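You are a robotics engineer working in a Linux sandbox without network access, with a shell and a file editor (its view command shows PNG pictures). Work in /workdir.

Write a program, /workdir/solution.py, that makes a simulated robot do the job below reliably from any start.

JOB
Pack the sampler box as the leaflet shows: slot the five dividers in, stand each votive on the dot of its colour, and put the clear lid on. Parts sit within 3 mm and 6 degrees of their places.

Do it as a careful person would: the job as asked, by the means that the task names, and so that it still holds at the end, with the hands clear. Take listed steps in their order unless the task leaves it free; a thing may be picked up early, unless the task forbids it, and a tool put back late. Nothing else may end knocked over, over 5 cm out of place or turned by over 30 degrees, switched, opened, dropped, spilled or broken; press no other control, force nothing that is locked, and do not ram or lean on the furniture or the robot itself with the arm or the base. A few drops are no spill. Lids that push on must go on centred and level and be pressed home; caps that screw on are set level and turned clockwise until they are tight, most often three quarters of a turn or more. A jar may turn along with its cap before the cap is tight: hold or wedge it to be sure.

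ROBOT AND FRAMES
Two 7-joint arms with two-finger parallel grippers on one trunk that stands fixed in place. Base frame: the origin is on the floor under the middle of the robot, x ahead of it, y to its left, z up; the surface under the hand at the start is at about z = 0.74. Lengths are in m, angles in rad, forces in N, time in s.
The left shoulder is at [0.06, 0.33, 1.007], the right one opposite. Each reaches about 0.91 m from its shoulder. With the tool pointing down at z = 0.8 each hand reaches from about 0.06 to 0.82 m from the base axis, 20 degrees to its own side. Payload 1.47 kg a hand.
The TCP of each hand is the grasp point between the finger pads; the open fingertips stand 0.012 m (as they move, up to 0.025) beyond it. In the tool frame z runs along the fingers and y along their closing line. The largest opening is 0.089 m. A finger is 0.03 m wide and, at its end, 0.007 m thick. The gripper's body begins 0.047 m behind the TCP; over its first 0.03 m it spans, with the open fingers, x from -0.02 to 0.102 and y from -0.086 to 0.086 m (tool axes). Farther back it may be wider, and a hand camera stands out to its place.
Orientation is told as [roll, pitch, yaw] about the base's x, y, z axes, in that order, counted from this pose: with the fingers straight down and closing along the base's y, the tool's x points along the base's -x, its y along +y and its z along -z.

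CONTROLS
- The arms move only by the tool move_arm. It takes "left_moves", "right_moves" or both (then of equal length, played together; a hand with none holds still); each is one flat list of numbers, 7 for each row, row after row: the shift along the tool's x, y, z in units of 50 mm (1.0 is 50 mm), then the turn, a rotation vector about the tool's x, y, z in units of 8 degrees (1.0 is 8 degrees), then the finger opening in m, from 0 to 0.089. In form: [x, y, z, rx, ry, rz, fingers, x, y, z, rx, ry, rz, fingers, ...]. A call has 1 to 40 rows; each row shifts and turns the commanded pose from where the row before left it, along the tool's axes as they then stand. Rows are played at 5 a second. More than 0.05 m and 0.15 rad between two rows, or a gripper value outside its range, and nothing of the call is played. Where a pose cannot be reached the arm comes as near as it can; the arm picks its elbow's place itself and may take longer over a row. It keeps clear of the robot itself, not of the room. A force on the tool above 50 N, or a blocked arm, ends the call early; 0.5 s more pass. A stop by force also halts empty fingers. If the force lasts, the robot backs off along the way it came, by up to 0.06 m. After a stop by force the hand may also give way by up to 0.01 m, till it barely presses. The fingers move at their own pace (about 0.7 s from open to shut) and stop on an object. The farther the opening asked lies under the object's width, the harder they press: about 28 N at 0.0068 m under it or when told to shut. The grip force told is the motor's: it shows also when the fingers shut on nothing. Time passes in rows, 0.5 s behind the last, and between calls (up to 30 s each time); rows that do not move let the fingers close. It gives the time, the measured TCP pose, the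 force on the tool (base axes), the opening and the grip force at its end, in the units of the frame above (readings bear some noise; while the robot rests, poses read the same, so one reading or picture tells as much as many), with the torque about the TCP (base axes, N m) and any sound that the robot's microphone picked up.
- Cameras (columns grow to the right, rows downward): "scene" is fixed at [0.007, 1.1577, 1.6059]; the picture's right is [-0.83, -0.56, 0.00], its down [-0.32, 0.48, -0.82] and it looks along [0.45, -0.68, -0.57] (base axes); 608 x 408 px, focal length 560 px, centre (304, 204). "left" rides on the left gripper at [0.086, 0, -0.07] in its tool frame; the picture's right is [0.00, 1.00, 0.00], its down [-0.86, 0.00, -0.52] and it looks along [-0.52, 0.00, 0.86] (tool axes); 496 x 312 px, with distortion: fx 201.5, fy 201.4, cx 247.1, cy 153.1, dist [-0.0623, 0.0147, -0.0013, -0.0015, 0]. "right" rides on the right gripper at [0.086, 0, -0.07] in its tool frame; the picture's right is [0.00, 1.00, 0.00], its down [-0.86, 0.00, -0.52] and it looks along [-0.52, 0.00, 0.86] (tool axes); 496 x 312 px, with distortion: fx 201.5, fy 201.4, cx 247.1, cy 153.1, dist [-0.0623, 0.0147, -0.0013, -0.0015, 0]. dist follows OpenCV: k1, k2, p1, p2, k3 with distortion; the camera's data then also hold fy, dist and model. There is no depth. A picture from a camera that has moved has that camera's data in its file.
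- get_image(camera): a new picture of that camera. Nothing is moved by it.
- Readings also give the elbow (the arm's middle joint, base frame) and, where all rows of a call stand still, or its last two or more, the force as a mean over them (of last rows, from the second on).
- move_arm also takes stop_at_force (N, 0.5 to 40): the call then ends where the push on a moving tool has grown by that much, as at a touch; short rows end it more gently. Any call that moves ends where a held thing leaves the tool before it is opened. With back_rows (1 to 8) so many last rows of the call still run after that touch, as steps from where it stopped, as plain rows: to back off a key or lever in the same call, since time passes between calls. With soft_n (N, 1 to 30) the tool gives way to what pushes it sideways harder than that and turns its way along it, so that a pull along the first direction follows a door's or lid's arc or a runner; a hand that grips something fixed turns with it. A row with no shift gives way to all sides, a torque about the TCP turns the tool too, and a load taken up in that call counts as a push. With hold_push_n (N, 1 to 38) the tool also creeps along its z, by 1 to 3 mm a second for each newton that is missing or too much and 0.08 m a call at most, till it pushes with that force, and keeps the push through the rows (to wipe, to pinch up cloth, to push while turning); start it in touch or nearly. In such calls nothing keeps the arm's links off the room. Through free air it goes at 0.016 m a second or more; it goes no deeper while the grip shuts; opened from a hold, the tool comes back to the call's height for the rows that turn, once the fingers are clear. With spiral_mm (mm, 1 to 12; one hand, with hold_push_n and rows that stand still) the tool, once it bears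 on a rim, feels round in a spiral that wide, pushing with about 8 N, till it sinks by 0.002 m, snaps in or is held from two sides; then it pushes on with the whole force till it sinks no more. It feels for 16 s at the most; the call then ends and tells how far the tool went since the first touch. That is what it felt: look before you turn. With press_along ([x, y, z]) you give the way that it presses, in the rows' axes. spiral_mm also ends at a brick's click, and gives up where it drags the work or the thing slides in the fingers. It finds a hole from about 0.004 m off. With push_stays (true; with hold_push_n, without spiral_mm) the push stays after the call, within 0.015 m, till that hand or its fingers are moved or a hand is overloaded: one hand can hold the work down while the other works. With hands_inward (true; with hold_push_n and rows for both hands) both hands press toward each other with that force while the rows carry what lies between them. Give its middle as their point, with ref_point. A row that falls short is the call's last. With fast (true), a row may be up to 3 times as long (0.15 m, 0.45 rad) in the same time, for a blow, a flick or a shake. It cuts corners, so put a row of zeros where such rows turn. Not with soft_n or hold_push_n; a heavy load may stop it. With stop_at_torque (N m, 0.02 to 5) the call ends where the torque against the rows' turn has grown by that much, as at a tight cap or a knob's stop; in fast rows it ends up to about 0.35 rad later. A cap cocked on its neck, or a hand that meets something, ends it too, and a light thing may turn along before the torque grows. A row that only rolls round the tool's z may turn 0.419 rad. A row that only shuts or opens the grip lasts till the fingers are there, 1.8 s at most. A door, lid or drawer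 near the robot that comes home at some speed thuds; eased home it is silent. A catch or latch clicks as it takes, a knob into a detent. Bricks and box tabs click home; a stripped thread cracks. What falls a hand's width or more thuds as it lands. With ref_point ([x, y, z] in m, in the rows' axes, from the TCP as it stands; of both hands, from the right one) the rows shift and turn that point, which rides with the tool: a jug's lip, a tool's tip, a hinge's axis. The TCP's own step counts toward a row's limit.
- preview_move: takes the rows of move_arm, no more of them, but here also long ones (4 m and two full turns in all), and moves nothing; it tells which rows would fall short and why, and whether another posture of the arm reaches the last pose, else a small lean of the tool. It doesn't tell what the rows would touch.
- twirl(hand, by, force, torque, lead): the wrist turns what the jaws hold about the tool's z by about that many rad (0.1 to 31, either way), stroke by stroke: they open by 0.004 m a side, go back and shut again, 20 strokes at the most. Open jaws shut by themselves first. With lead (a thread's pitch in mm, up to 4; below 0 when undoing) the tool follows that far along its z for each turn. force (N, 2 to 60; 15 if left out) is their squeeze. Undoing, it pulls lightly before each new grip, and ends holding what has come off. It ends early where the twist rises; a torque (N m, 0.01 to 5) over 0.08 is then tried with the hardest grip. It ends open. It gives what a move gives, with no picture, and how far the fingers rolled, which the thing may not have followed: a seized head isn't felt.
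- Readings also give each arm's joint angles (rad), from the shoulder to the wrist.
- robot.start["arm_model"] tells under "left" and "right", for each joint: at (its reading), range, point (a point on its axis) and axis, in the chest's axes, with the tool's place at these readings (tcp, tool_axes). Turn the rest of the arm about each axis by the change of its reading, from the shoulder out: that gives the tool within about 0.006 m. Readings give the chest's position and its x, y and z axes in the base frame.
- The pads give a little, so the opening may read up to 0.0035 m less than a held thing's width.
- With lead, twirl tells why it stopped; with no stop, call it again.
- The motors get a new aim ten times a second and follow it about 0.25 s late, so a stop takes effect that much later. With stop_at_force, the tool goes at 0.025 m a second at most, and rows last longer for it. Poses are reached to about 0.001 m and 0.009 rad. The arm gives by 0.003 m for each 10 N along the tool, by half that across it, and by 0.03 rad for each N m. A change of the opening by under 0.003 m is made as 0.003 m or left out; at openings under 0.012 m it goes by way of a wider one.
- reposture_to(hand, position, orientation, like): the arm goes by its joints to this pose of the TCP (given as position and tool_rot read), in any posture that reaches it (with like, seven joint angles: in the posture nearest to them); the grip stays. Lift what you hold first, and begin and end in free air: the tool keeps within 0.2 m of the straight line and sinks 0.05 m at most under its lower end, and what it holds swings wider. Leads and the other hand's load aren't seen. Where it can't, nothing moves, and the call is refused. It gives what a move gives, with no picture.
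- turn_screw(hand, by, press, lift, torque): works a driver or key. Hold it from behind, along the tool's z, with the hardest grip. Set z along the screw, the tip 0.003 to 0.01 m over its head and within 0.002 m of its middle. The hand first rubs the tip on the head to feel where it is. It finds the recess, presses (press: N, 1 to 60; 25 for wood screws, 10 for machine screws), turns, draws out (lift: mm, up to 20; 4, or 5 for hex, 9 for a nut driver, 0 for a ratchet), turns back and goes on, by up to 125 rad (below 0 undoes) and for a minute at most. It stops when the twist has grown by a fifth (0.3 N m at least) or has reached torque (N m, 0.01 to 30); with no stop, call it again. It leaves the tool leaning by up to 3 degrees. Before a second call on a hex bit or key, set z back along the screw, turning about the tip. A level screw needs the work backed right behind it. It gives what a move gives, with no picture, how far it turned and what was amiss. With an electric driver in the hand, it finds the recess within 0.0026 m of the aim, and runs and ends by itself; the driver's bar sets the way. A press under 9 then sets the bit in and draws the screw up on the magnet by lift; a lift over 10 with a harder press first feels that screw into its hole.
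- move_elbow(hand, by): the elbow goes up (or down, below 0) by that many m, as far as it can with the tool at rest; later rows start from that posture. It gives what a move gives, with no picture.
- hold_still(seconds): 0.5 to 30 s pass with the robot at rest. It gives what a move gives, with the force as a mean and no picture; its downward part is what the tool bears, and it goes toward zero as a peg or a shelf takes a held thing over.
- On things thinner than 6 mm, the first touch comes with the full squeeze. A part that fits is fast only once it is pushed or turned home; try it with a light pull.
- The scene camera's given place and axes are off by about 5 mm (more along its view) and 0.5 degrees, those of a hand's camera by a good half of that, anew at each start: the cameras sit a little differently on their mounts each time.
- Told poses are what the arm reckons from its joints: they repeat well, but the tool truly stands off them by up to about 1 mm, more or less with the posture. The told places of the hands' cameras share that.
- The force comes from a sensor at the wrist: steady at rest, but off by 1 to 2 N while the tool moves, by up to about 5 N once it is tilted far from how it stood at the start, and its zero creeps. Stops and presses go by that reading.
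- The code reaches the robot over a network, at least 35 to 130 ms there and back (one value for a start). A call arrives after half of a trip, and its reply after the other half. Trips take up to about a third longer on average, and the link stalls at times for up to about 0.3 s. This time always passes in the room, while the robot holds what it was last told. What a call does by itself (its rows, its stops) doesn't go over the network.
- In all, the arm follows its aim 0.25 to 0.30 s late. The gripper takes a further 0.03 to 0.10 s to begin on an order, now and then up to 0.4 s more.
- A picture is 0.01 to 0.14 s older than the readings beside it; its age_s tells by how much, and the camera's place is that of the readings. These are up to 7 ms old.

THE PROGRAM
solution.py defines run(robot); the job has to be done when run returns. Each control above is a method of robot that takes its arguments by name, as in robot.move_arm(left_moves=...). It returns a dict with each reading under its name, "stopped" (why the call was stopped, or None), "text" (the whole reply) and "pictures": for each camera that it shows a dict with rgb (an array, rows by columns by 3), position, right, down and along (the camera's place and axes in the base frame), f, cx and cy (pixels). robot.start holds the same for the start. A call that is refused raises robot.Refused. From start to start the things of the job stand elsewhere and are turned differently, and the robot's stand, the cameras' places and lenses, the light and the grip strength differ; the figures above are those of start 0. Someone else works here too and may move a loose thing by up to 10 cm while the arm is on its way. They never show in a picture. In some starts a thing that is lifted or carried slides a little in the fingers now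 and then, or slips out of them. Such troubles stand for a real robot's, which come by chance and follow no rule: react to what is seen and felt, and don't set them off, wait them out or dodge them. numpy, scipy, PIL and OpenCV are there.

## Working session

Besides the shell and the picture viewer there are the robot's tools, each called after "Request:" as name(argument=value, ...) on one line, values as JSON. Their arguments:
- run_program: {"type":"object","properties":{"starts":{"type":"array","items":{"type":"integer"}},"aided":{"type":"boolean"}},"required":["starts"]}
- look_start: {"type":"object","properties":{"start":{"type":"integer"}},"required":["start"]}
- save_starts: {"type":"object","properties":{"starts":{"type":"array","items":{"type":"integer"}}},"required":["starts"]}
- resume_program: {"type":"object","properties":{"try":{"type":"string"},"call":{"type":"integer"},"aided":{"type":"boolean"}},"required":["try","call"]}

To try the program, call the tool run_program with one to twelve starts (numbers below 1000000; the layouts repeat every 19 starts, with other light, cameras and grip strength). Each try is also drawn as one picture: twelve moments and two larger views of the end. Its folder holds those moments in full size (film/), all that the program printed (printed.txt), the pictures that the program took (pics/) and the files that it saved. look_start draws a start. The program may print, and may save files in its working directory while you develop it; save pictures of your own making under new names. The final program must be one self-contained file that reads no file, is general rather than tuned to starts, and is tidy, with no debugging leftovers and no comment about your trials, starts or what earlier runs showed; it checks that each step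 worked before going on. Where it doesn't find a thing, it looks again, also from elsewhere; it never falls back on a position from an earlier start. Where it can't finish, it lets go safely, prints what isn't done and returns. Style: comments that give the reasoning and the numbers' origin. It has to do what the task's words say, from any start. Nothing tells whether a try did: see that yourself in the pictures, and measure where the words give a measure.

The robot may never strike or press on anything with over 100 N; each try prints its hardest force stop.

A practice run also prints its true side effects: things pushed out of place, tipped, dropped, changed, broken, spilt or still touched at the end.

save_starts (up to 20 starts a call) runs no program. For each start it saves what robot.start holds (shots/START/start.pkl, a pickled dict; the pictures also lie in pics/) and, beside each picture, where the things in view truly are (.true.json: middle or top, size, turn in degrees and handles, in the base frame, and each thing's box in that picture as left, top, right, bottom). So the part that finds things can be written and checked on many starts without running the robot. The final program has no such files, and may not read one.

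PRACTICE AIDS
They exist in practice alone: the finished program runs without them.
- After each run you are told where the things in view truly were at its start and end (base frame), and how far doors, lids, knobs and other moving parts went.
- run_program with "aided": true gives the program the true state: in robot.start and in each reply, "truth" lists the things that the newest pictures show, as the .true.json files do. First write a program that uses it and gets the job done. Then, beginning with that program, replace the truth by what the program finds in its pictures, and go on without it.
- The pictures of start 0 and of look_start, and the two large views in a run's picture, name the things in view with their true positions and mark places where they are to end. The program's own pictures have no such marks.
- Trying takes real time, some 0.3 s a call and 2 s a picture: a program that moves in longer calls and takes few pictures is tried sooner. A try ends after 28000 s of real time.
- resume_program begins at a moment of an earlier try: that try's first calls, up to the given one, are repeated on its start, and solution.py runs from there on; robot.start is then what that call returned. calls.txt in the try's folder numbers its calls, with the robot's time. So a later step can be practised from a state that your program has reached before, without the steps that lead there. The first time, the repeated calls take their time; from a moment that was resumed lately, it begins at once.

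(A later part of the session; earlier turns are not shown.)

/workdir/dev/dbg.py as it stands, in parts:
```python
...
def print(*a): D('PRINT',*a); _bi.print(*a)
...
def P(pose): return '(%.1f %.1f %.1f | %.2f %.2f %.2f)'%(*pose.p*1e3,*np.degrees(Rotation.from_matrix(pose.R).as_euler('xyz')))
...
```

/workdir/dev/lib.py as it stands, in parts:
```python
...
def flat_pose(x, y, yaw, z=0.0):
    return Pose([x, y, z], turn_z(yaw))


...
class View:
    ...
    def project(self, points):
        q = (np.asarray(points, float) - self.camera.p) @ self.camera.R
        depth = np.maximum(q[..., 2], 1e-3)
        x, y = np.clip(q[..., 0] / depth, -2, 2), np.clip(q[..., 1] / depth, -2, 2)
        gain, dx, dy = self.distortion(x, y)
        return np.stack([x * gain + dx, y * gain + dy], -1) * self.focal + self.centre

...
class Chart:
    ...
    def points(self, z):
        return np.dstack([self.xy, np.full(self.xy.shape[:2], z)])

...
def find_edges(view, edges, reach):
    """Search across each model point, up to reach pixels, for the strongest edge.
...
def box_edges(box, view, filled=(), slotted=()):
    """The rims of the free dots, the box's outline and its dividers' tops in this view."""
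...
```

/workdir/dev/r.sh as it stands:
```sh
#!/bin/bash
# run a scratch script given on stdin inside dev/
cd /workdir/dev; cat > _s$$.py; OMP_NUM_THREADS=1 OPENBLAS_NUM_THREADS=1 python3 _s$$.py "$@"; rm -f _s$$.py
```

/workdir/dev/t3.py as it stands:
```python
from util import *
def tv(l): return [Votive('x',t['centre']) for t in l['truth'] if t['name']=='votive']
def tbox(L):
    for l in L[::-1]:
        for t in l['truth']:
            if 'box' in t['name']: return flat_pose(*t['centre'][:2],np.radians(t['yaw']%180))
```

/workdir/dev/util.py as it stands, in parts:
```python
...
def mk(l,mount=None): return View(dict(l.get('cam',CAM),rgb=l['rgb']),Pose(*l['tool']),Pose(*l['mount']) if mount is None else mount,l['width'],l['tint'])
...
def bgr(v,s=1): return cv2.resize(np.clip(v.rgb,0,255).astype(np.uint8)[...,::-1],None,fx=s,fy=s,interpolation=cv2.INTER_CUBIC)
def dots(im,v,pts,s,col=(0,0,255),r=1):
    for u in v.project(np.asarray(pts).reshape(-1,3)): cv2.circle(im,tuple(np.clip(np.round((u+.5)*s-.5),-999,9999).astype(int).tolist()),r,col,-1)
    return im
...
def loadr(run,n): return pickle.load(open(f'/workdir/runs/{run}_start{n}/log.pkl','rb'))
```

```bash
cd /workdir/dev; grep -B30 'pic 42 left' ../runs/019_start0/dbg.txt | grep -c mv;  grep '^box' ../runs/019_start0/dbg.txt | sed 's/doubt.*//' | sed -n '12,24p'; ./r.sh <<'EOF'
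from t3 import *
L=loadr('019',0); v=mk(L[42])
ims=[]
for b in (flat_pose(.5747,.0933,np.radians(96.53)),):
    im=bgr(v,2)
    for e in box_edges(b,v,(),range(5)):
        found,normal,inv,good=find_edges(v,e,2)
        err=np.abs(np.sum((v.project(e.points)-found)*normal,1)); ok=good&(err<.8)
        dots(im,v,e.points[inv&ok],2,(0,255,0),2); dots(im,v,e.points[inv&~ok],2,(0,0,255),2)
    ims.append(im)
cv2.imwrite('/workdir/v/a.png',np.vstack(ims))
print(P(tbox(L[:43])), [t['centre'] for t in L[42]['truth'] if 'box' in t['name']])
EOF
```

```text
8
box (574.2 95.9 0.0 | 0.00 0.00 96.48) sup 0.90 n 254 
box (574.4 95.8 0.0 | 0.00 0.00 96.47) sup 0.88 n 310 
box (574.6 95.7 0.0 | 0.00 0.00 96.42) sup 0.93 n 321 
box (574.2 95.7 0.0 | 0.00 0.00 96.49) sup 0.89 n 342 
box (574.1 95.8 0.0 | 0.00 0.00 96.49) sup 0.88 n 323 
box (574.2 95.6 0.0 | 0.00 0.00 96.43) sup 0.83 n 302 
box (573.9 95.9 0.0 | 0.00 0.00 96.49) sup 0.83 n 357 
box (571.7 95.9 0.0 | 0.00 0.00 95.08) sup 0.47 n 78 
box (574.7 93.3 0.0 | 0.00 0.00 96.53) sup 0.86 n 342 
box (573.2 94.0 0.0 | 0.00 0.00 96.53) sup 0.70 n 120 
box (572.9 94.0 0.0 | 0.00 0.00 96.62) sup 0.70 n 121 
box (573.3 93.8 0.0 | 0.00 0.00 96.62) sup 0.80 n 209 
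box (573.3 93.8 0.0 | 0.00 0.00 96.64) sup 0.86 n 192 
(574.0 95.0 0.0 | 0.00 0.00 97.00) [[0.574, 0.095, 0.757]]
```

View /workdir/v/a.png

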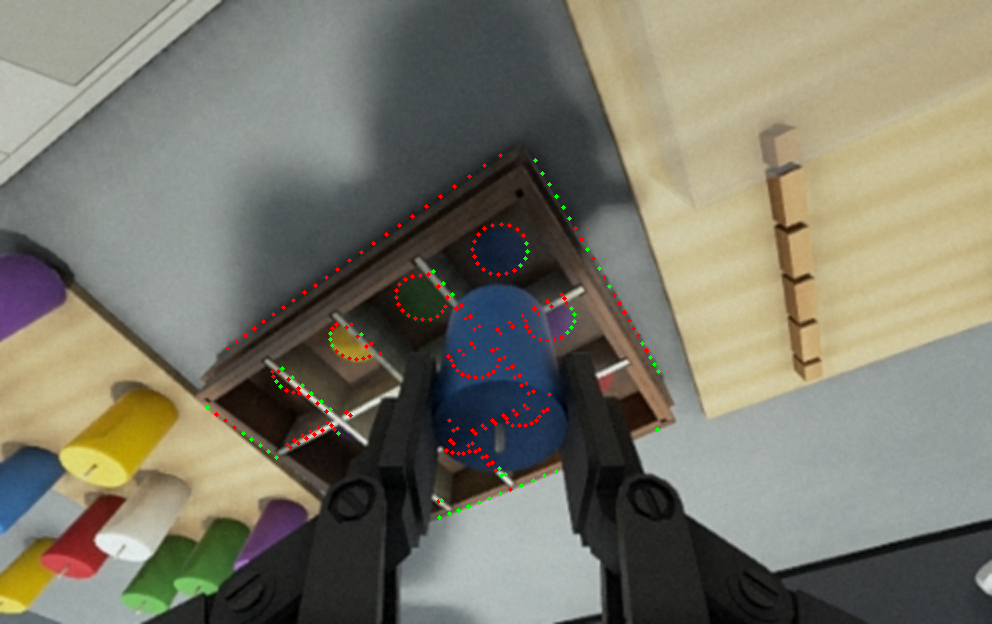

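```bash
cd /workdir/dev; wc -l parts/*.py; cat parts/10_head.py; cat parts/50_arm.py
```

```text
  223 parts/10_head.py
  232 parts/20_view.py
  163 parts/30_box.py
  136 parts/40_votive.py
  134 parts/45_lid.py
  227 parts/50_arm.py
  297 parts/60_scene.py
  500 parts/70_job.py
 1912 total
"""Pack the votive sampler: five dividers, twelve votives, the clear lid.

Everything is found with the two hand cameras. A rough place comes from colours or
bright lines; a model of the thing's edges is then fitted to the pictures. Before a
part is set in, one picture shows both the part in the fingers and the box, so that
the errors of the arm and of the camera's mount cancel. Every step is looked at
afterwards, and the next step is chosen from what is seen.

Lengths are in m and angles in rad, in the base frame unless a comment says otherwise.
"""
import collections
import contextlib
import copy
import itertools

import cv2
import numpy as np
from scipy import ndimage
from scipy.spatial.transform import Rotation

# ---------------------------------------------------------------- the things' sizes
# All of these were measured in rectified close-up pictures of the parts.
TABLE = 0.74                      # given with the task
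BOARD = TABLE + 0.008             # top of the two boards that the parts come on
FLOOR = TABLE + 0.007             # the box's floor, which bears the dots
LEDGE = TABLE + 0.020             # the step round the box on which the lid rests
RIM = TABLE + 0.0348              # top of the box's walls
BASE_HALF = np.array([0.116, 0.090])       # half length and width below the ledge
RIM_HALF = np.array([0.1121, 0.0861])      # and above it
PITCH = 0.052                     # from dot to dot, and from groove to groove
DOT_RADIUS = 0.014
# The leaflet's rows, in its order. The pattern is the same after half a turn.
PATTERN = (("blue", "green", "yellow", "red"),
           ("purple", "white", "white", "purple"),
           ("red", "yellow", "green", "blue"))
CELLS = [(np.array([(i - 1.5) * PITCH, (j - 1) * PITCH]), colour)
         for j, row in enumerate(PATTERN) for i, colour in enumerate(row)]
LONG, SHORT = 0.214, 0.162        # the dividers' lengths
DIVIDER_THICK, DIVIDER_HIGH = 0.003, 0.028
# Middle, direction and length of each divider in the box. The long ones are notched
# from above and the short ones from below, so the long ones go in first.
SLOTS = ([(np.array([0.0, y]), 0.0, LONG) for y in (-PITCH / 2, PITCH / 2)]
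         + [(np.array([x, 0.0]), np.pi / 2, SHORT) for x in (-PITCH, 0.0, PITCH)])
VOTIVE_RADIUS, VOTIVE_HIGH, WICK = 0.019, 0.050, 0.007
FOOT_RADIUS, BEVEL = 0.018, 0.0007         # a votive tapers, and its rims are eased
LID_HIGH = 0.0495                 # the lid is as long and as wide as the box's base
LID_HAZE = 0.25                   # the share of white that it adds to what is seen through it
KNOB_RADIUS, KNOB_NECK, KNOB_HIGH = 0.012, 0.013, 0.0245     # the head sits on a neck
HEAD_HEIGHT = (KNOB_NECK + KNOB_HIGH) / 2
LEAFLET_WIDE, LEAFLET_HIGH, LEAFLET_SLOPE = 0.42, 0.297, np.radians(56)

UP = np.array([0.0, 0.0, 1.0])
TOOL_DOWN = np.diag([-1.0, 1.0, -1.0])     # the tool's axes at roll = pitch = yaw = 0


class Trouble(Exception):
    """A step did not go as planned; the caller looks again and tries anew."""


class FellShort(Trouble):
    """The arm came only near to the pose that was asked."""


# ------------------------------------------------------------------------ geometry
def unit(v):
    return v / np.maximum(np.linalg.norm(v, axis=-1, keepdims=True), 1e-12)


def wrap(angle, period=2 * np.pi):
    return (angle + period / 2) % period - period / 2


def turn(vector):
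    return cv2.Rodrigues(np.array(vector, float))[0]


def turn_z(angle):
    return turn([0.0, 0.0, angle])


def turn_between(a, b):
    """The shortest turn that takes the unit vector a to b."""
    across = np.cross(a, b)
    return turn(unit(across) * np.arctan2(np.linalg.norm(across), a @ b))


def heading(angle):
    return np.array([np.cos(angle), np.sin(angle), 0.0])


def axes_along(axis, hint=(1.0, 0.1, 0.0)):
    """Axes whose z is this axis and whose x points toward the hint."""
    x = unit(hint - axis * (axis @ hint))
    return np.c_[x, np.cross(axis, x), axis]


class Pose:
    """A place p and axes R (as columns). pose @ pose chains, pose @ points maps."""

    def __init__(self, p=(0.0, 0.0, 0.0), R=np.eye(3)):
        self.p, self.R = np.array(p, float), np.array(R, float)

    def __matmul__(self, other):
        if isinstance(other, Pose):
            return Pose(self.p + self.R @ other.p, self.R @ other.R)
        return np.asarray(other, float) @ self.R.T + self.p

    def inverse(self):
        return Pose(-self.R.T @ self.p, self.R.T)

    def shifted(self, by):
        return Pose(self.p + by, self.R)

    def at_height(self, z):
        return Pose([self.p[0], self.p[1], z], self.R)

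    def nudged(self, step):
        """Shifted by step[:3] and turned by step[3:], both along its own axes."""
        return self @ Pose(step[:3], turn(step[3:]))

    def step_to(self, other):
        between = self.inverse() @ other
        return np.r_[between.p, Rotation.from_matrix(between.R).as_rotvec()]

    @property
    def yaw(self):
        return np.arctan2(self.R[1, 0], self.R[0, 0])


def flat_pose(x, y, yaw, z=0.0):
    return Pose([x, y, z], turn_z(yaw))


def line_between(a, b, share):
    return np.asarray(a, float) * (1 - share) + np.asarray(b, float) * share


def line_points(a, b, count):
    """Points spread along a line, clear of its ends."""
    return line_between(a, b, (np.arange(count)[:, None] + 0.5) / count)


def ring(count):
    angle = np.arange(count) * 2 * np.pi / count
    return np.c_[np.cos(angle), np.sin(angle), np.zeros(count)]


def block_corners(low, high):
    return np.array(list(itertools.product(*zip(low, high))))


# --------------------------------------------------------------------- the gripper
WIDE_OPEN = 0.089
# Where a hand's camera is told to sit: the task's figures, with the further digit that
# the pictures' data give. Its true place is measured at the start.
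TOLD_MOUNT = Pose([0.0863, 0.0, -0.0698], turn([0.0, np.radians(-31.15), 0.0]) @ turn_z(np.pi / 2))


def tip_reach(opening):
    """How far the fingertips stand beyond the TCP (felt on the table at these openings)."""
    return np.interp(opening, [0.0, 0.02, 0.036, 0.046, 0.06, 0.089],
                     [0.0245, 0.0256, 0.0248, 0.0237, 0.0211, 0.0125])


PADS = (tip_reach(2 * VOTIVE_RADIUS) - 0.009) * UP        # their middle is 9 mm behind the tips


def finger_blocks(opening):
    """Blocks (low and high corner, tool axes) round the fingers and their links.

    Felt against the table's edge: a finger is 7 mm thick for its last 6 mm only, then
    14 mm, and 40 mm above the tip its link runs outward at 45 degrees.
    """
    half, tip = opening / 2, tip_reach(opening)
    one_side = [([-0.015, half, tip - 0.006], [0.015, half + 0.007, tip]),
                ([-0.015, half, tip - 0.040], [0.015, half + 0.0142, tip - 0.006]),
                ([-0.016, half, tip - 0.050], [0.016, half + 0.024, tip - 0.040]),
                ([-0.019, half, tip - 0.080], [0.019, half + 0.042, tip - 0.050])]
    other_side = [([lo[0], -hi[1], lo[2]], [hi[0], -lo[1], hi[2]]) for lo, hi in one_side]
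    return np.array(one_side + other_side)


# The body's first 30 mm as the task gives them, with the camera's bar split off, then
# the housing and the wrist as the scene camera shows them, taken generously.
BODY_BLOCKS = np.array([([-0.020, -0.086, -0.080], [0.020, 0.086, -0.047]),
                        ([0.0, -0.020, -0.110], [0.104, 0.020, -0.047]),
                        ([-0.040, -0.060, -0.170], [0.060, 0.060, -0.075]),
                        ([-0.075, -0.050, -0.300], [0.050, 0.050, -0.115])])


def gripper_blocks(opening):
    return np.r_[finger_blocks(opening), BODY_BLOCKS]


def gripper_corners(opening):
    return np.concatenate([block_corners(*block) for block in gripper_blocks(opening)])


class Room:
    """Measures how far the gripper stays from a cloud of points and from a level floor."""

    PLENTY = 0.012

    def __init__(self, cloud, floor, opening):
        self.cloud, self.floor = cloud, floor
        self.blocks, self.corners = gripper_blocks(opening), gripper_corners(opening)
        self.low, self.high = self.corners.min(0) - self.PLENTY, self.corners.max(0) + self.PLENTY

    def gap(self, tool):
        points = tool.inverse() @ self.cloud
        points = points[np.all((points > self.low) & (points < self.high), axis=1)][:, None]
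        outside = np.maximum(np.maximum(self.blocks[:, 0] - points, points - self.blocks[:, 1]), 0)
        return min(np.linalg.norm(outside, axis=2).min(initial=self.PLENTY),
                   (tool @ self.corners)[:, 2].min() - self.floor)


def block_cloud(pose, low, high):
    """Points 6 mm apart on the top and the sides of a block."""
    grid = np.stack(np.meshgrid(*(np.linspace(a, b, int((b - a) / 0.006) + 2) for a, b in zip(low, high))), -1)
    grid = grid.reshape(-1, 3)
    return pose @ grid[np.any(grid[:, :2] == low[:2], axis=1) | np.any(grid == high, axis=1)]


# -------------------------------------------------------------------------- motion
# From the arm's model: the lengths from shoulder to elbow and on to the wrist, the angle
# by which the forearm's axis dips under that second line, and where the wrist's middle
# lies from the TCP. Of the full span of 0.649 m the last 15 mm are left unused, since an
# arm that is almost straight is slow and coarse.
UPPER_ARM, FOREARM, FOREARM_DIP = 0.2977, 0.3512, 0.2225
WRIST_BACK, WRIST_SIDE, ARM_SPAN = 0.247, 0.076, 0.634
# The last joint ends at 3.05 rad, and beyond 2.45 rad the arm swings its elbow out
# to spare it, which could bring the forearm to the wall beside the table.
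MOST_TWIST = 2.45
# That wall stands as near as y = -0.51, and the elbow's housing reaches 0.1 m from its middle.
ELBOW_LIMIT = -0.37
OVER_ALL = BOARD + VOTIVE_HIGH + WICK + 0.010     # what is carried passes above this height
CARRY_HEIGHT = TABLE + 0.135      # the TCP's least height on the way; it also gives a good view


class Load:
    """What a hand holds: its pose or Votive and its corners, both in the tool's frame.

    widths are the openings between which the fingers may come to rest on it.
    """

    def __init__(self, hold, hull, widths, haze=0.0):
        self.hold, self.hull, self.widths, self.haze = hold, hull, widths, haze
        self.taken_at = None      # the tool's pose when it was taken
        self.troubles = 0         # how often something has gone wrong with it in this grip


class Arm:
    """One arm with its camera.

    The tool's orientation is planned as a lean from the vertical and a twist about
    it. Twist 0 has the camera on the side away from the shoulder, which is the middle
    of the last joint's range; paths never twist through the half turn.
    """

    def __init__(self, robot, side, tint):
        self.robot, self.side, self.tint = robot, side, tint
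        start = robot.start
        model = start["arm_model"][side]
        chest = Pose(start["chest position"], np.array(start["chest axes"]).T)
        self.shoulder = chest @ model["point"][0]
        self.first_joint_sense = np.sign(model["axis"][0][2])
        self.last_joint_sense = -np.sign(np.dot(model["axis"][6], model["tool_axes"][2]))
        self.reading = start
        # The commanded pose, from which rows count. The camera's place has less noise
        # than the tool's reading.
        self.aim = camera_pose(start["pictures"][side]) @ TOLD_MOUNT.inverse()
        self.opening = WIDE_OPEN
        self.mount = TOLD_MOUNT
        self.load = None
        self.unreached = []       # poses of which the arm has fallen short

    @property
    def pose(self):
        turned = Rotation.from_euler("xyz", self.reading[self.side + "_tool_rot"])
        return Pose(self.reading[self.side + "_position"], turned.as_matrix() @ TOOL_DOWN)

    @property
    def width(self):
        return self.reading[self.side + "_grip_width"]

    @property
    def force(self):
        return np.array(self.reading[self.side + "_force"])

    @property
    def joints(self):
        return self.reading[self.side + "_joint angles"]

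    def bearing(self, point):
        return np.arctan2(point[1] - self.shoulder[1], point[0] - self.shoulder[0])

    def posed(self, point, twist=0.0, lean=0.0):
        """The tool at a point with this twist, leaning away from the shoulder."""
        bearing = self.bearing(point)
        return Pose(point, turn(lean * heading(bearing - np.pi / 2))
                    @ turn_z(bearing + np.pi + twist) @ TOOL_DOWN)

    def posture(self, pose):
        """With the elbow up: the span from shoulder to wrist, the wrist's bend, the twist, the elbow."""
        along = pose.R[:, 2]
        flange = forearm = pose.p - WRIST_BACK * along - self.shoulder
        for _ in range(4):
            side = unit(forearm - along * (forearm @ along))
            wrist = flange - WRIST_SIDE * side
            span, out = np.linalg.norm(wrist), unit(wrist)
            dip = FOREARM_DIP + np.arccos(np.clip(
                (span ** 2 + FOREARM ** 2 - UPPER_ARM ** 2) / (2 * span * FOREARM), -1, 1))
            forearm = np.cos(dip) * out - np.sin(dip) * unit(UP - out * out[2])
        twist = np.arctan2(np.cross(pose.R[:, 0], side) @ along, pose.R[:, 0] @ side)
        bend = np.arccos(np.clip(forearm @ along, -1, 1)) * np.sign(side @ out)
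        return span, bend, twist, self.shoulder + wrist - FOREARM * forearm

    def twist(self, pose):
        return self.posture(pose)[2]

    def reaches(self, pose):
        # A wrist that is nearly straight swings wildly for a small turn of the tool.
        span, bend, twist, elbow = self.posture(pose)
        return (0.22 < span < ARM_SPAN and bend > 0.35 and abs(twist) < MOST_TWIST and elbow[1] > ELBOW_LIMIT
                and not any(np.linalg.norm(pose.step_to(other) / np.repeat([0.05, 0.5], 3)) < 1
                            for other in self.unreached))

    def handier(self, place, hold):
        """This place for a held thing or the same turned by half a turn, whichever suits the arm."""
        def cost(pose):
            tool = pose @ hold.inverse()
            return abs(self.twist(tool)) + 10 * (not self.reaches(tool)) - (tool.R[:, 0] @ self.aim.R[:, 0] > 0.99)

        return min(place, place @ Pose(R=turn_z(np.pi)), key=cost)

    def path(self, start, goal, step, turn_step):
        """Poses along a straight line, with the twist kept within the last joint's range."""
        twist0, twist1 = self.twist(start), self.twist(goal)
        lean0, lean1 = (Rotation.from_matrix(turn_between(-UP, pose.R[:, 2])).as_rotvec()
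                        for pose in (start, goal))
        joint = self.last_joint_sense * self.joints[6]
        if start is self.aim:
            twist0 = joint + wrap(twist0 - joint)
        yaw0, yaw1 = (Pose(R=turn(-lean) @ pose.R).yaw for pose, lean in ((start, lean0), (goal, lean1)))
        swing = twist1 - twist0 + wrap(yaw1 - yaw0 - twist1 + twist0)
        size = max(np.linalg.norm(goal.p - start.p) / step,
                   (abs(swing) + np.linalg.norm(lean1 - lean0)) / turn_step)
        # Starting and ending at half speed keeps the load from jerking in the fingers.
        pace = np.r_[0.5, np.ones(int(size)), 0.5] if size > 0.5 else np.ones(1)
        return [Pose(start.p + share * (goal.p - start.p),
                     turn(lean0 + share * (lean1 - lean0)) @ turn_z(yaw0 + share * swing)
                     @ turn_z(np.pi) @ TOOL_DOWN)
                for share in np.cumsum(pace) / pace.sum()]

    def play(self, poses, **options):
        """Send the poses as rows. Gives the reason if the call was stopped."""
        for first in range(0, len(poses), 40):
            rows = []
            for pose in poses[first:first + 40]:
                step = self.aim.step_to(pose)
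                rows += [*step[:3] / 0.05, *step[3:] / np.radians(8), self.opening]
                self.aim = pose
            self.reading = self.robot.move_arm(**{self.side + "_moves": [float(v) for v in rows]}, **options)
            if self.reading["stopped"] or "out of reach" in self.reading["text"]:
                self.aim = self.pose  # as the robot itself does then
                return self.reading["stopped"] or "a pose is out of reach"
            # The pose is reached in steps of 1 mm, so only part of a miss is a true offset;
            # under a push it is the arm giving way.
            if np.linalg.norm(self.force) < 4:
                self.aim = self.aim.nudged(0.3 * self.aim.step_to(self.pose))
        return None

    def move(self, *goals, step=0.04, turn_step=0.14):
        """Go through free air by way of these poses and come to rest."""
        poses = [self.aim]
        for goal in goals:
            poses += self.path(poses[-1], goal, step, turn_step)
        stopped = self.play(poses[1:] + poses[-1:])
        if self.reading["stopped"]:
            raise Trouble(f"the {self.side} arm: {stopped}")
        if stopped:
            self.unreached.append(goals[-1])
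            raise FellShort(f"the {self.side} arm: {stopped}")

    def reposture(self, goal):
        """Go by the joints to a high pose, into the plain posture with the elbow up.

        Left to itself the elbow drifts, and the first joint may then run into its end.
        """
        like = [self.first_joint_sense * self.bearing(goal.p), 0.2, 0.0, 1.7, 0.0, 1.2,
                self.last_joint_sense * self.twist(goal)]
        try:
            self.reading = self.robot.reposture_to(
                hand=self.side, position=goal.p.tolist(), like=[float(q) for q in like],
                orientation=Rotation.from_matrix(goal.R @ TOOL_DOWN).as_euler("xyz").tolist())
        except self.robot.Refused:
            return self.move(goal)
        self.aim = self.pose if self.reading["stopped"] else goal

    def lifted(self, pose):
        """The pose raised till the gripper and its load pass over everything on the table."""
        corners = [gripper_corners(self.opening)] + ([self.load.hull] if self.load else [])
        lowest = (pose @ np.concatenate(corners))[:, 2].min()
        return pose.shifted(UP * max(0.0, CARRY_HEIGHT - pose.p[2], OVER_ALL - lowest))

    def feel(self, goal, force, step=0.005):
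        """Go slowly toward the goal. True if something was met on the way."""
        stopped = self.play(self.path(self.aim, goal, step, 0.03), stop_at_force=force)
        if stopped and "as was asked" not in stopped:
            raise Trouble(f"the {self.side} arm: {stopped}")
        return bool(stopped)

    def grip(self, opening):
        self.opening = opening
        self.play([self.aim] * 2)
        return self.width

    def check_load(self):
        if self.width < self.load.widths[0]:
            raise Trouble("the part slipped out of the fingers")

    def look(self, haze=0.0):
        picture = self.robot.get_image(camera=self.side)["pictures"][self.side]
        tool = camera_pose(picture) @ TOLD_MOUNT.inverse()
        return View(picture, tool, self.mount, self.width, self.tint, self.load.haze if self.load else haze)

    def viewpoint(self, target, distance, twist, lean=0.0, slant=0.35):
        """A pose that shows the target, slant rad from the tool's z toward the fingers.

        The fingers hide what lies beyond 0.65 rad. The tool leans more if it has to.
        """
        for extra in np.arange(0, 0.9, 0.05):
            axes = self.posed(target, twist, lean + extra).R
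            ray = axes @ [-np.sin(slant), 0, np.cos(slant)]
            pose = Pose(target - distance * ray - axes @ self.mount.p, axes)
            if pose.p[2] < CARRY_HEIGHT:
                pose = pose.shifted(ray * (CARRY_HEIGHT - pose.p[2]) / ray[2])
            if self.reaches(pose):
                return pose
        return None


def table_tint(picture):
    """The camera's colour cast, from the grey table, which fills much of the picture."""
    pixels = np.asarray(picture["rgb"], float)[:200].reshape(-1, 3)
    brightest, darkest = pixels.max(1), pixels.min(1)
    grey = np.median(pixels[(darkest > 0.75 * brightest) & (brightest > 90) & (brightest < 245)], axis=0)
    return grey / grey.mean()
```

```bash
cd /workdir/dev; cat parts/70_job.py
```

```text
# ------------------------------------------------------------------------- the job
def pinch(tilt, depth):
    """The place and the axis, in the tool's frame, of something round held between the pads.

    The pads' middle lies on the axis, depth under the top. The thing is tilted about
    the closing line; above 0 the camera is on the upper side.
    """
    axis = np.array([np.sin(tilt), 0.0, -np.cos(tilt)])
    return PADS + depth * axis, axis


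def pinch_depth(tilt, reach):
    """The depth for pinch at which the fingers' lowest corner is reach under the top."""
    return reach - 0.009 * np.cos(tilt) - 0.015 * abs(np.sin(tilt))


def votive_hold(colour, tilt, depth):
    top, axis = pinch(tilt, depth)
    return Votive(colour, top - axis * VOTIVE_HIGH / 2, axis)


def way_out(tool):
    """The direction nearest to straight up in which the open fingers pass what is between them."""
    return unit(UP - tool.R[:, 1] * tool.R[2, 1])


# A packed votive stands 22 mm above the dividers, so the fingers may cover 17 mm of it.
BOX_REACH = 0.017
# Between packed votives the fingers have room to open by 3 mm a side only.
NARROW, ROOMY = 2 * VOTIVE_RADIUS + 0.006, 2 * VOTIVE_RADIUS + 0.012
HELD_DIVIDER = [0.001, 0.0003, 1e-6, 0.003, 0.01]         # its play between the pads: y, z, three turns
MOST_TRIES = 12                   # for one step; a toppled votive takes three without any trouble
LEAST_GAP = 0.0018                # the arm reaches a pose to about 1 mm


class Job(Scene):
    """The steps. Each may be begun anew after a Trouble, with or without a load in the hand."""

    def __init__(self, robot):
        super().__init__(robot)
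        self.spots = []
        self.surveyed = False
        self.lid_home = None      # where the lid was first taken
        self.reviewed = False     # whether all votives have been measured since the box was last touched

    # ---- taking and letting go
    def take(self, arm, grasp, load, clear_at):
        """From just over the grasp: go down, shut the fingers, check the width and lift."""
        out = way_out(grasp)
        arm.move(grasp.shifted(out * clear_at))
        arm.feel(grasp, 5)
        short_by = arm.pose.inverse() @ grasp.p
        if np.linalg.norm(short_by) > 0.003:
            raise Trouble("the fingers met something on the way down")
        opening = arm.opening
        if not load.widths[0] < arm.grip(0.0) < load.widths[1]:
            arm.grip(opening)
            raise Trouble("the fingers did not find the part")
        load.hold = load.hold.shifted(short_by * [1, 0, 1])       # the fingers centre it along y
        arm.load, load.taken_at = load, arm.aim
        arm.move(grasp.shifted(out * (clear_at + 0.015)), step=0.012)
        arm.check_load()

    def let_go(self, arm, opening, rise):
        arm.grip(opening)
        arm.load = None
        arm.move(arm.aim.shifted(way_out(arm.aim) * rise), step=0.02)

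    def put_back(self, arm):
        """Set the load down where it was taken."""
        load, out = arm.load, way_out(arm.load.taken_at)
        self.travel(arm, load.taken_at.shifted(0.045 * out))
        arm.feel(load.taken_at.shifted(-0.003 * out), 4)
        self.let_go(arm, load.widths[1] + 0.004, 0.06)

    def recover(self):
        """Back out upward. A load that has given trouble three times is put back, to be taken anew."""
        arm = self.working
        if arm.load and arm.grip(0.0) < arm.load.widths[0]:
            if self.lid_in_hand:
                self.lid = (arm.pose @ arm.load.hold).at_height(BOARD + LID_HIGH)
            arm.load = None
            D('LOST', P(arm.pose))
        out = way_out(arm.aim)
        arm.move(arm.aim.shifted(out * (arm.lifted(arm.aim).p[2] - arm.aim.p[2]) / out[2]), step=0.015)
        if arm.load:
            arm.load.troubles += 1
            if arm.load.troubles >= 3:
                self.put_back(arm)

    # ---- the dividers
    def take_divider(self, index):
        length = SLOTS[index][2]
        divider = self.find_divider(length)
        # It is held in the middle. Tilted by 9 degrees, the camera stands 10 mm short of a short
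        # divider's end and sees it as one sharp edge; of a long one it sees a notch from above.
        top, axis = pinch(0.16, pinch_depth(0.16, 0.015))
        hold = Pose(top, axes_along(axis, (1.0, 0.0, 0.0)))

        def grasp_at(pose):
            return min((pose @ Pose(R=turn_z(half)) @ hold.inverse() for half in (0, np.pi)),
                       key=lambda tool: abs(arm.twist(tool) + 0.3))

        arm = self.use(self.nearer_arms(divider.p)[0])
        arm.opening = 0.008       # the lid stands 18 mm from the nearest divider
        self.travel(arm, grasp_at(divider).shifted(0.05 * UP) @ Pose([(length - SHORT) / 2, 0.0, 0.0]))
        self.dividers = [item for item in self.dividers if item[0] is not divider]
        divider, fit = measure_divider(arm.look(), divider, length, [0.003, 0.003, 1e-4, 1e-6, 1e-6, 0.03])
        D('rack', P(divider), F(fit))
        if fit.support < 0.8:
            self.dividers = []
            raise Trouble("the divider is no longer where it was")
        self.take(arm, grasp_at(divider), Load(hold, divider_hull(hold, length), (0.0012, 0.005)), 0.045)

    def insert_divider(self, index):
        arm, length = self.use(self.carrier), SLOTS[index][2]
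        hold = arm.load.hold

        def slot():
            return arm.handier(slot_pose(self.box, index), hold)

        self.travel(arm, (slot() @ hold.inverse()).shifted(UP * (DIVIDER_HIGH + 0.014)))
        for look in range(6):
            arm.check_load()
            view = arm.look()
            # A long divider shows only a notch, which tells its place less surely than the
            # rack's picture did; it is gone by after a jam.
            if length == SHORT or arm.load.troubles:
                held, fit = measure_divider(view, view.tool @ arm.load.hold, length, [0.001, *HELD_DIVIDER])
            else:
                held, fit = fit_divider([view], view.tool @ arm.load.hold, length, [1e-6, *HELD_DIVIDER])
            hold = view.tool.inverse() @ held
            self.find_box(view, [divider_hull(held, length)])
            ends = slot().inverse() @ (held @ np.array([[-length / 2, 0, 0], [length / 2, 0, 0]]))
            D('held', P(hold), F(fit), 'rel', P(slot().inverse() @ held))
            # The grooves' funnels catch 1.3 mm to either side, and less lengthwise.
            if look and abs(ends[:, 0].mean()) < 0.0006 and np.abs(ends[:, 1]).max() < 0.0009:
                break
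            arm.move((slot() @ hold.inverse()).shifted(UP * (DIVIDER_HIGH + 0.007)))
        seat = slot() @ hold.inverse()
        touched = arm.feel(arm.aim.at_height(seat.p[2] - 0.006), 6, 0.003)
        arm.check_load()
        D('inserted', P(slot().inverse() @ arm.pose @ hold), arm.reading[arm.side + '_force'], arm.reading[arm.side + '_wrist_torque'])
        if not (touched or arm.force[2] > 3) or arm.pose.p[2] - seat.p[2] > 0.008:
            raise Trouble("the divider did not go home")
        self.let_go(arm, 0.016, 0.05)

    def check_divider(self, index):
        """Seen from the side, a divider that stands proud or askew misses its model."""
        arm, slot, length = self.working, slot_pose(self.box, index), SLOTS[index][2]
        across = wrap(arm.twist(Pose(slot.p, slot.R @ TOOL_DOWN)) + np.pi / 2, np.pi)
        for view in self.close_views(slot.p, 0.2, (across, across - np.sign(across))):
            self.find_box(view, [divider_hull(slot, length)])
            slot = slot_pose(self.box, index)
            pose, fit = max((fit_divider([view], slot.shifted(rise * UP), length, [0.001, 0.0004, 0.002, 1e-6, 0.02, 0.003])
                             for rise in (0.0, 0.006)), key=lambda pair: pair[1].count)
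            D('seat', P(slot.inverse() @ pose), F(fit))
            if fit.support > 0.6 and np.linalg.norm(pose.p - slot.p) < 0.0025:
                self.slotted.add(index)
                return
        self.dividers.append((pose, length))
        raise Trouble("the divider does not sit in its slot")

    def slot_divider(self, index):
        if not self.carrier:
            self.take_divider(index)
        self.insert_divider(index)
        self.check_divider(index)

    # ---- the votives
    def best_pose(self, arm, hold, votive, room):
        """(gap, pose): the roomiest pose in reach at which the held votive is this one."""
        best, in_tool = (-np.inf, -np.inf, None), hold.frame.inverse()
        for spin in np.radians(np.arange(0, 360, 3)):
            tool = votive.frame @ Pose(R=turn_z(spin)) @ in_tool
            if tool.R[2, 2] > -0.3 or abs(tool.R[2, 1]) > 0.5:
                continue
            if arm.reaches(tool) and arm.reaches(tool.shifted(0.085 * way_out(tool))):
                gap = room.gap(tool)
                turning = np.linalg.norm(arm.aim.step_to(tool)[3:]) + abs(arm.twist(tool))
                merit = min(gap, 0.007) - 0.0002 * turning - 0.004 * abs(tool.R[2, 1])
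                best = max(best, (merit, gap, tool), key=lambda item: item[0])
        return best[1:]

    def on_dot(self, index):
        return Votive(CELLS[index][1], cell_point(self.box, index, FLOOR + VOTIVE_HIGH / 2))

    def opening_for(self, votive):
        return NARROW if self.in_box(votive.middle) else ROOMY

    def room_at(self, votive, opening):
        lowest = votive.hull()[:, 2].min()
        return Room(self.obstacles(but=votive), TABLE if lowest < TABLE + 0.004 else BOARD, opening)

    def set_down_poses(self, arm, hold, lying):
        """(votive, tool) for setting the held votive down on the bare table."""
        axes = ring(8) if lying else [UP]
        for spot, axis in itertools.product(self.spots[:6], axes):
            votive = Votive(hold.colour, spot + UP * (VOTIVE_RADIUS - 0.0008 if lying else VOTIVE_HIGH / 2), axis)
            gap, tool = self.best_pose(arm, hold, votive, self.room_at(votive, ROOMY))
            if gap > 0.004:
                yield votive, tool

    def plan_direct(self, votive, index):
        """(arm, hold) for a grasp that also fits in the cell, or None."""
        at_start = self.room_at(votive, self.opening_for(votive))
        in_box = Room(self.obstacles(but=votive), BOARD, NARROW)
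        plans = []
        for tilt, arm in itertools.product(np.radians([0, 10, 20, -10]), self.arms):
            hold = votive_hold(votive.colour, tilt, pinch_depth(tilt, BOX_REACH))
            gap = self.best_pose(arm, hold, votive, at_start)[0]
            if gap > LEAST_GAP:
                gap = min(gap, self.best_pose(arm, hold, self.on_dot(index), in_box)[0])
            if gap > LEAST_GAP:
                plans.append((min(gap, 0.0035) - 0.002 * abs(tilt) - 0.0006 * (arm is not self.working), arm, hold))
        return max(plans, key=lambda plan: plan[0])[1:] if plans else None

    def plan_aside(self, votive):
        """(arm, hold) for a grasp with which the votive can be stood, or else laid, on the table."""
        at_start = self.room_at(votive, self.opening_for(votive))
        plans = []
        for arm, tilt, depth in itertools.product(self.arms, np.radians(np.arange(-40, 150, 10)),
                                                  [0.010] if votive.upright else [0.022, 0.012, 0.034, 0.043]):
            hold = votive_hold(votive.colour, tilt, depth)
            gap = self.best_pose(arm, hold, votive, at_start)[0]
            if gap > LEAST_GAP:   # the left arm has no wall beside it
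                plans.append((min(gap, 0.006) - 0.002 * abs(tilt) + 0.002 * (arm is self.left), arm, hold))
        plans.sort(key=lambda plan: -plan[0])
        if plans and not self.spots:
            self.spots = self.bare_spots(self.nearer_arms(votive.middle)[0])
        for lying, (_, arm, hold) in itertools.product((False, True), plans):
            if next(self.set_down_poses(arm, hold, lying), None):
                return arm, hold
        return None

    def choose_votive(self, index):
        """(votive, arm, hold): a votive for this cell, or else one that stands in its way."""
        colour = CELLS[index][1]
        first = self.find_votive(colour, self.on_dot(index).middle)
        near = sorted(self.votives, key=lambda votive: np.linalg.norm(votive.middle - first.middle))
        for seen in ([votive for votive in near if votive.colour == colour]
                     + [votive for votive in near[:4] if votive.colour != colour]):
            votive = self.votive_near(seen.colour, seen.middle, 0.02)     # each look renews the list
            if votive and not votive.sure:
                votive = self.inspect(votive)
            plan = votive and (votive.colour == colour and self.plan_direct(votive, index) or self.plan_aside(votive))
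            if plan:
                return self.votive_near(votive.colour, votive.middle, 0.02) or votive, *plan
        raise Trouble(f"the {colour} votive can't be taken where it is")

    def take_votive(self, index):
        self.spots = []
        votive, arm, hold = self.choose_votive(index)
        self.use(arm).opening = self.opening_for(votive)
        gap, grasp = self.best_pose(arm, hold, votive, self.room_at(votive, arm.opening))
        D('plan', arm.side, V(votive), 'hold', V(hold), 'gap %.1f' % (gap * 1e3))
        if not grasp:
            raise Trouble("the votive is out of reach")
        self.travel(arm, grasp.shifted(0.085 * way_out(grasp)))
        view = arm.look()
        self.note_votives(view, Chart(votive.middle - 0.14, votive.middle + 0.14, 0.0025))
        votive = self.votive_near(votive.colour, votive.middle, 0.008)
        if not (votive and votive.sure):
            raise Trouble("the votive is no longer where it was")
        votive.sure = False       # if the grasp fails, it has to be looked at anew
        seen = votive
        # One picture tells the height to about 2 mm, which is enough to tell what it stands on.
        rise = min([FLOOR] if self.in_box(votive.middle) else [TABLE, BOARD],
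                   key=lambda z: abs(z - votive.foot[2])) - votive.foot[2]
        D('near', V(votive), 'rise %.1f' % (rise * 1e3))
        if votive.upright and abs(rise) < 0.003:
            clear = in_front(view, votive, self.votives + self.packed())
            votive = Votive(votive.colour, fit_votive([clear], votive.shifted(rise * UP), KNOWN_LEVEL, 0.003)[0].middle)
        gap, grasp = self.best_pose(arm, hold, votive, self.room_at(seen, arm.opening))
        if gap < LEAST_GAP / 2:
            raise Trouble("there is no longer room round the votive")
        self.travel(arm, grasp.shifted(0.085 * way_out(grasp)))
        self.take(arm, grasp, Load(hold, hold.hull(), (0.031, 0.041)), 0.045)
        self.votives.remove(seen)

    def see_held_votive(self, arm):
        """A picture, and the votive in the tool's frame. Its depth hardly shows in the picture."""
        arm.check_load()
        view = arm.look()
        as_taken = arm.load.hold.moved(view.tool)
        held, fit = fit_votive([view], as_taken, KNOWN_LEVEL, 0.005)
        D('held', V(held.moved(view.tool.inverse())), F(fit))
        if fit.support < 0.65:    # it may have slid or turned between the pads
            slid, better = fit_votive([view], as_taken, [0.004, 0.004, 0.003, 0.15, 0.15], 0.008)
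            D('slid', V(slid.moved(view.tool.inverse())), F(better))
            if better.support > fit.support + 0.2:
                held = slid
        return view, held.moved(view.tool.inverse())

    def lower(self, arm, tool):
        """Set the load down, with the tool at about this pose."""
        touched = arm.feel(tool.shifted(-0.004 * UP), 4)
        arm.check_load()
        D('lowered', touched, P(tool.inverse() @ arm.pose), arm.reading[arm.side + '_force'])
        if arm.pose.p[2] - tool.p[2] > 0.012:
            raise Trouble("the votive met something on the way down")

    def set_votive_in(self, index):
        """True if the held votive could be stood in its cell."""
        arm = self.use(self.carrier)
        hold = arm.load.hold
        for look in range(3):
            gap, tool = self.best_pose(arm, hold, self.on_dot(index), Room(self.obstacles(), BOARD, NARROW))
            D('place gap %.1f' % (gap * 1e3))
            if gap < LEAST_GAP * 0.7:
                return False
            self.travel(arm, tool.shifted(UP * (OVER_ALL - FLOOR)))
            if look < 2:
                view, hold = self.see_held_votive(arm)
                self.find_box(view, [hold.moved(view.tool).hull()])
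        self.lower(arm, tool)
        self.let_go(arm, NARROW, 0.085)
        self.votives.append(self.on_dot(index))
        view = arm.look()
        self.find_box(view)
        self.check_votive([view], index, self.votives.pop(), 0.0018)
        return True

    def set_votive_aside(self):
        arm = self.use(self.carrier)
        _, hold = self.see_held_votive(arm)
        self.spots = self.spots or self.bare_spots(arm)
        choices = itertools.chain(*(self.set_down_poses(arm, hold, lying) for lying in (False, True)))
        votive, tool = next(choices, (None, None))
        if not votive:
            raise Trouble("there is no place to set the votive down")
        D('aside', V(votive))
        self.travel(arm, arm.lifted(tool))
        _, hold = self.see_held_votive(arm)
        tool = self.best_pose(arm, hold, votive, self.room_at(votive, ROOMY))[1] or tool
        self.travel(arm, tool.shifted(0.03 * UP))
        self.lower(arm, tool)
        self.let_go(arm, ROOMY, 0.06)
        self.votives.append(votive)

    def check_votive(self, views, index, guess, tolerance):
        """Count the cell as filled if its votive stands on the dot, else the votive as loose."""
        self.filled.pop(index, None)
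        votive, fit = fit_top([in_front(view, guess, self.votives) for view in views], guess)
        off = np.linalg.norm(votive.middle - self.on_dot(index).middle)
        D('check', index, V(votive.moved(self.box.inverse())), F(fit), 'off %.1f' % (off * 1e3))
        votive.sure = fit.support > 0.55
        if votive.sure and off < tolerance:
            self.filled[index] = votive.moved(self.box.inverse())
        else:
            self.votives.append(votive)

    def review_box(self):
        """Measure all packed votives again, from two sides."""
        views, hidden = [], [knob_hull(self.lid)] if self.closed else []
        for view in self.close_views(self.box @ (FLOOR * UP), 0.25, (-1.2, 1.2)):
            self.find_box(view, hidden)
            views.append(view.without(hidden))
        for index, votive in list(self.filled.items()):
            self.check_votive(views, index, votive.moved(self.box), 0.0028 if self.closed else 0.0023)
        self.reviewed = True

    def stand_votive(self, index):
        """A far or toppled votive is first set down on the table, and then taken anew."""
        self.reviewed = False
        if not self.carrier:
            self.take_votive(index)
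        if self.carrier.load.hold.colour != CELLS[index][1] or not self.set_votive_in(index):
            self.set_votive_aside()

    # ---- the lid
    def take_lid(self):
        self.find_lid()
        self.lid_home = self.lid_home or self.lid
        room = Room(self.obstacles(but=self.lid), BOARD, 0.04)
        plans = []
        for arm, tilt, spin in itertools.product(self.arms, np.radians([0, 8, 16]), np.radians(np.arange(0, 360, 10))):
            top, axis = pinch(tilt, pinch_depth(tilt, 0.019))
            hold = Pose(top - KNOB_HIGH * axis, axes_along(axis) @ turn_z(spin))
            grasp, seat = self.lid @ hold.inverse(), self.lid_seat(arm, hold) @ hold.inverse()
            if all(arm.reaches(pose) and arm.reaches(pose.shifted(0.08 * UP)) and room.gap(pose) > 0.003
                   for pose in (grasp, seat)):
                cost = 10 * tilt + abs(np.cos(spin)) + 0.3 * sum(abs(arm.twist(pose)) for pose in (grasp, seat))
                plans.append((cost, arm, hold))
        if not plans:
            raise Trouble("the lid is out of reach")
        _, arm, hold = min(plans, key=lambda plan: plan[0])
        self.use(arm).opening = 0.04
        self.travel(arm, (self.lid @ hold.inverse()).shifted(0.07 * UP))
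        lid, fit = fit_lid([arm.look()], self.lid, [0.003, 0.003, 0.0005, 1e-6, 1e-6, 0.02], (4, 3, 2))
        D('lid before', P(lid), F(fit), 'hold', P(hold))
        if fit.support < 0.45:
            raise Trouble("the lid is no longer where it was")
        self.closed = False
        self.take(arm, lid @ hold.inverse(), Load(hold, lid_hull(hold), (0.018, 0.028), LID_HAZE), 0.03)

    def lid_seat(self, arm, hold):
        return arm.handier(self.box @ Pose((LEDGE + LID_HIGH) * UP), hold)

    def put_lid_on(self):
        if not self.carrier:
            self.take_lid()
            if self.in_box(self.lid.p, 0.1) and self.lid.p[2] > LEDGE + LID_HIGH - 0.005:
                self.reviewed = False     # it lay on the box, so it may have struck the votives
                return
        arm = self.use(self.carrier)
        hold = arm.load.hold
        self.travel(arm, (self.lid_seat(arm, hold) @ hold.inverse()).shifted(UP * (OVER_ALL - LEDGE)))
        for look in range(7):
            arm.check_load()
            view = arm.look()
            held, fit = fit_held_lid(view, arm.load.hold)
            hold = view.tool.inverse() @ held
            self.find_box(view, [knob_hull(held)])
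            seat = self.lid_seat(arm, hold)
            corners = lid_hull(seat.inverse() @ held) - lid_hull(Pose())
            D('held lid', P(hold), F(fit), 'rel', P(seat.inverse() @ held))
            if look and np.abs(corners[::2, :2]).max() < 0.0008:
                break
            arm.move((seat @ hold.inverse()).shifted(UP * (RIM - LEDGE + 0.005)), step=0.012)
        tool = seat @ hold.inverse()
        arm.feel(arm.aim.at_height(tool.p[2] - 0.012), 10, 0.003)
        arm.check_load()
        D('lid down', P(tool.inverse() @ arm.pose), arm.reading[arm.side + '_force'], arm.reading[arm.side + '_wrist_torque'])
        if not -0.004 < arm.pose.p[2] - tool.p[2] < 0.005:
            raise Trouble("the lid did not go down over the rim")
        self.lid = seat
        self.let_go(arm, 0.04, 0.07)
        view = arm.look(LID_HAZE)
        self.find_box(view, [knob_hull(seat)])
        lid, fit = fit_lid([view], seat, [0.002, 0.002, 0.002, 0.02, 0.02, 0.02])
        D('lid on', P(self.lid_seat(arm, hold).inverse() @ lid), F(fit))
        if fit.support < 0.4 or np.abs(lid_hull(lid) - lid_hull(self.lid_seat(arm, hold))).max() > 0.005:
            raise Trouble("the lid does not sit on the box")
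        self.closed, self.reviewed = True, False

    def take_lid_off(self):
        if not self.carrier:
            self.take_lid()
        arm = self.carrier
        self.lid = arm.handier(self.lid_home, arm.load.hold)
        arm.load.taken_at = self.lid @ arm.load.hold.inverse()
        self.put_back(arm)

    # ---- all in order
    def survey(self):
        for view in itertools.islice(self.wide_views([self.left]), 3):
            self.note_votives(view, Chart(*WHOLE_TABLE, 0.0025))
        self.surveyed = True

    def next_step(self):
        """The leaflet's first step that is still open, as (what it does, method, arguments)."""
        for arm in self.arms:
            if arm.mount is TOLD_MOUNT:
                return f"measure the {arm.side} camera", self.calibrate, [arm]
            if not self.surveyed:
                return "look for the votives", self.survey, []
        for index in sorted(set(range(len(SLOTS))) - self.slotted):
            return f"slot in divider {index + 1}", self.slot_divider, [index]
        empty = sorted(set(range(len(CELLS))) - set(self.filled))
        if self.lid_in_hand and not self.reviewed or self.closed and empty:
            return "take the lid off again", self.take_lid_off, []
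        if empty:
            return f"stand votive {empty[0] + 1} ({CELLS[empty[0]][1]}) on its dot", self.stand_votive, empty[:1]
        if not self.reviewed:
            return "check the packed box", self.review_box, []
        return None if self.closed else ("put the lid on", self.put_lid_on, [])

    def work(self):
        """Take step after step. Gives the step that could not be done, if any."""
        for arm in self.arms:
            arm.reposture(arm.posed(*PARKING[arm.side]))
        tries = collections.Counter()
        while step := self.next_step():
            name, method, arguments = step
            tries[name] += 1
            if tries[name] > MOST_TRIES:
                return name
            try:
                method(*arguments)
            except Trouble as trouble:
                print(f"{name}: {trouble}")
                with contextlib.suppress(Trouble):    # the next try begins by rising as well
                    self.recover()
        return None


def run(robot):
    job = Job(robot)
    failed = job.work()
    with contextlib.suppress(Trouble):
        if job.carrier:
            job.put_back(job.carrier)
    with contextlib.suppress(Trouble):
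        job.park(job.working)
    if failed:
        print(f"Not finished: could not {failed}. Dividers in: {len(job.slotted)} of {len(SLOTS)}; "
              f"votives on their dots: {len(job.filled)} of {len(CELLS)}; lid {'on' if job.closed else 'not on'}.")
    else:
        print("The box is packed and closed.")
```

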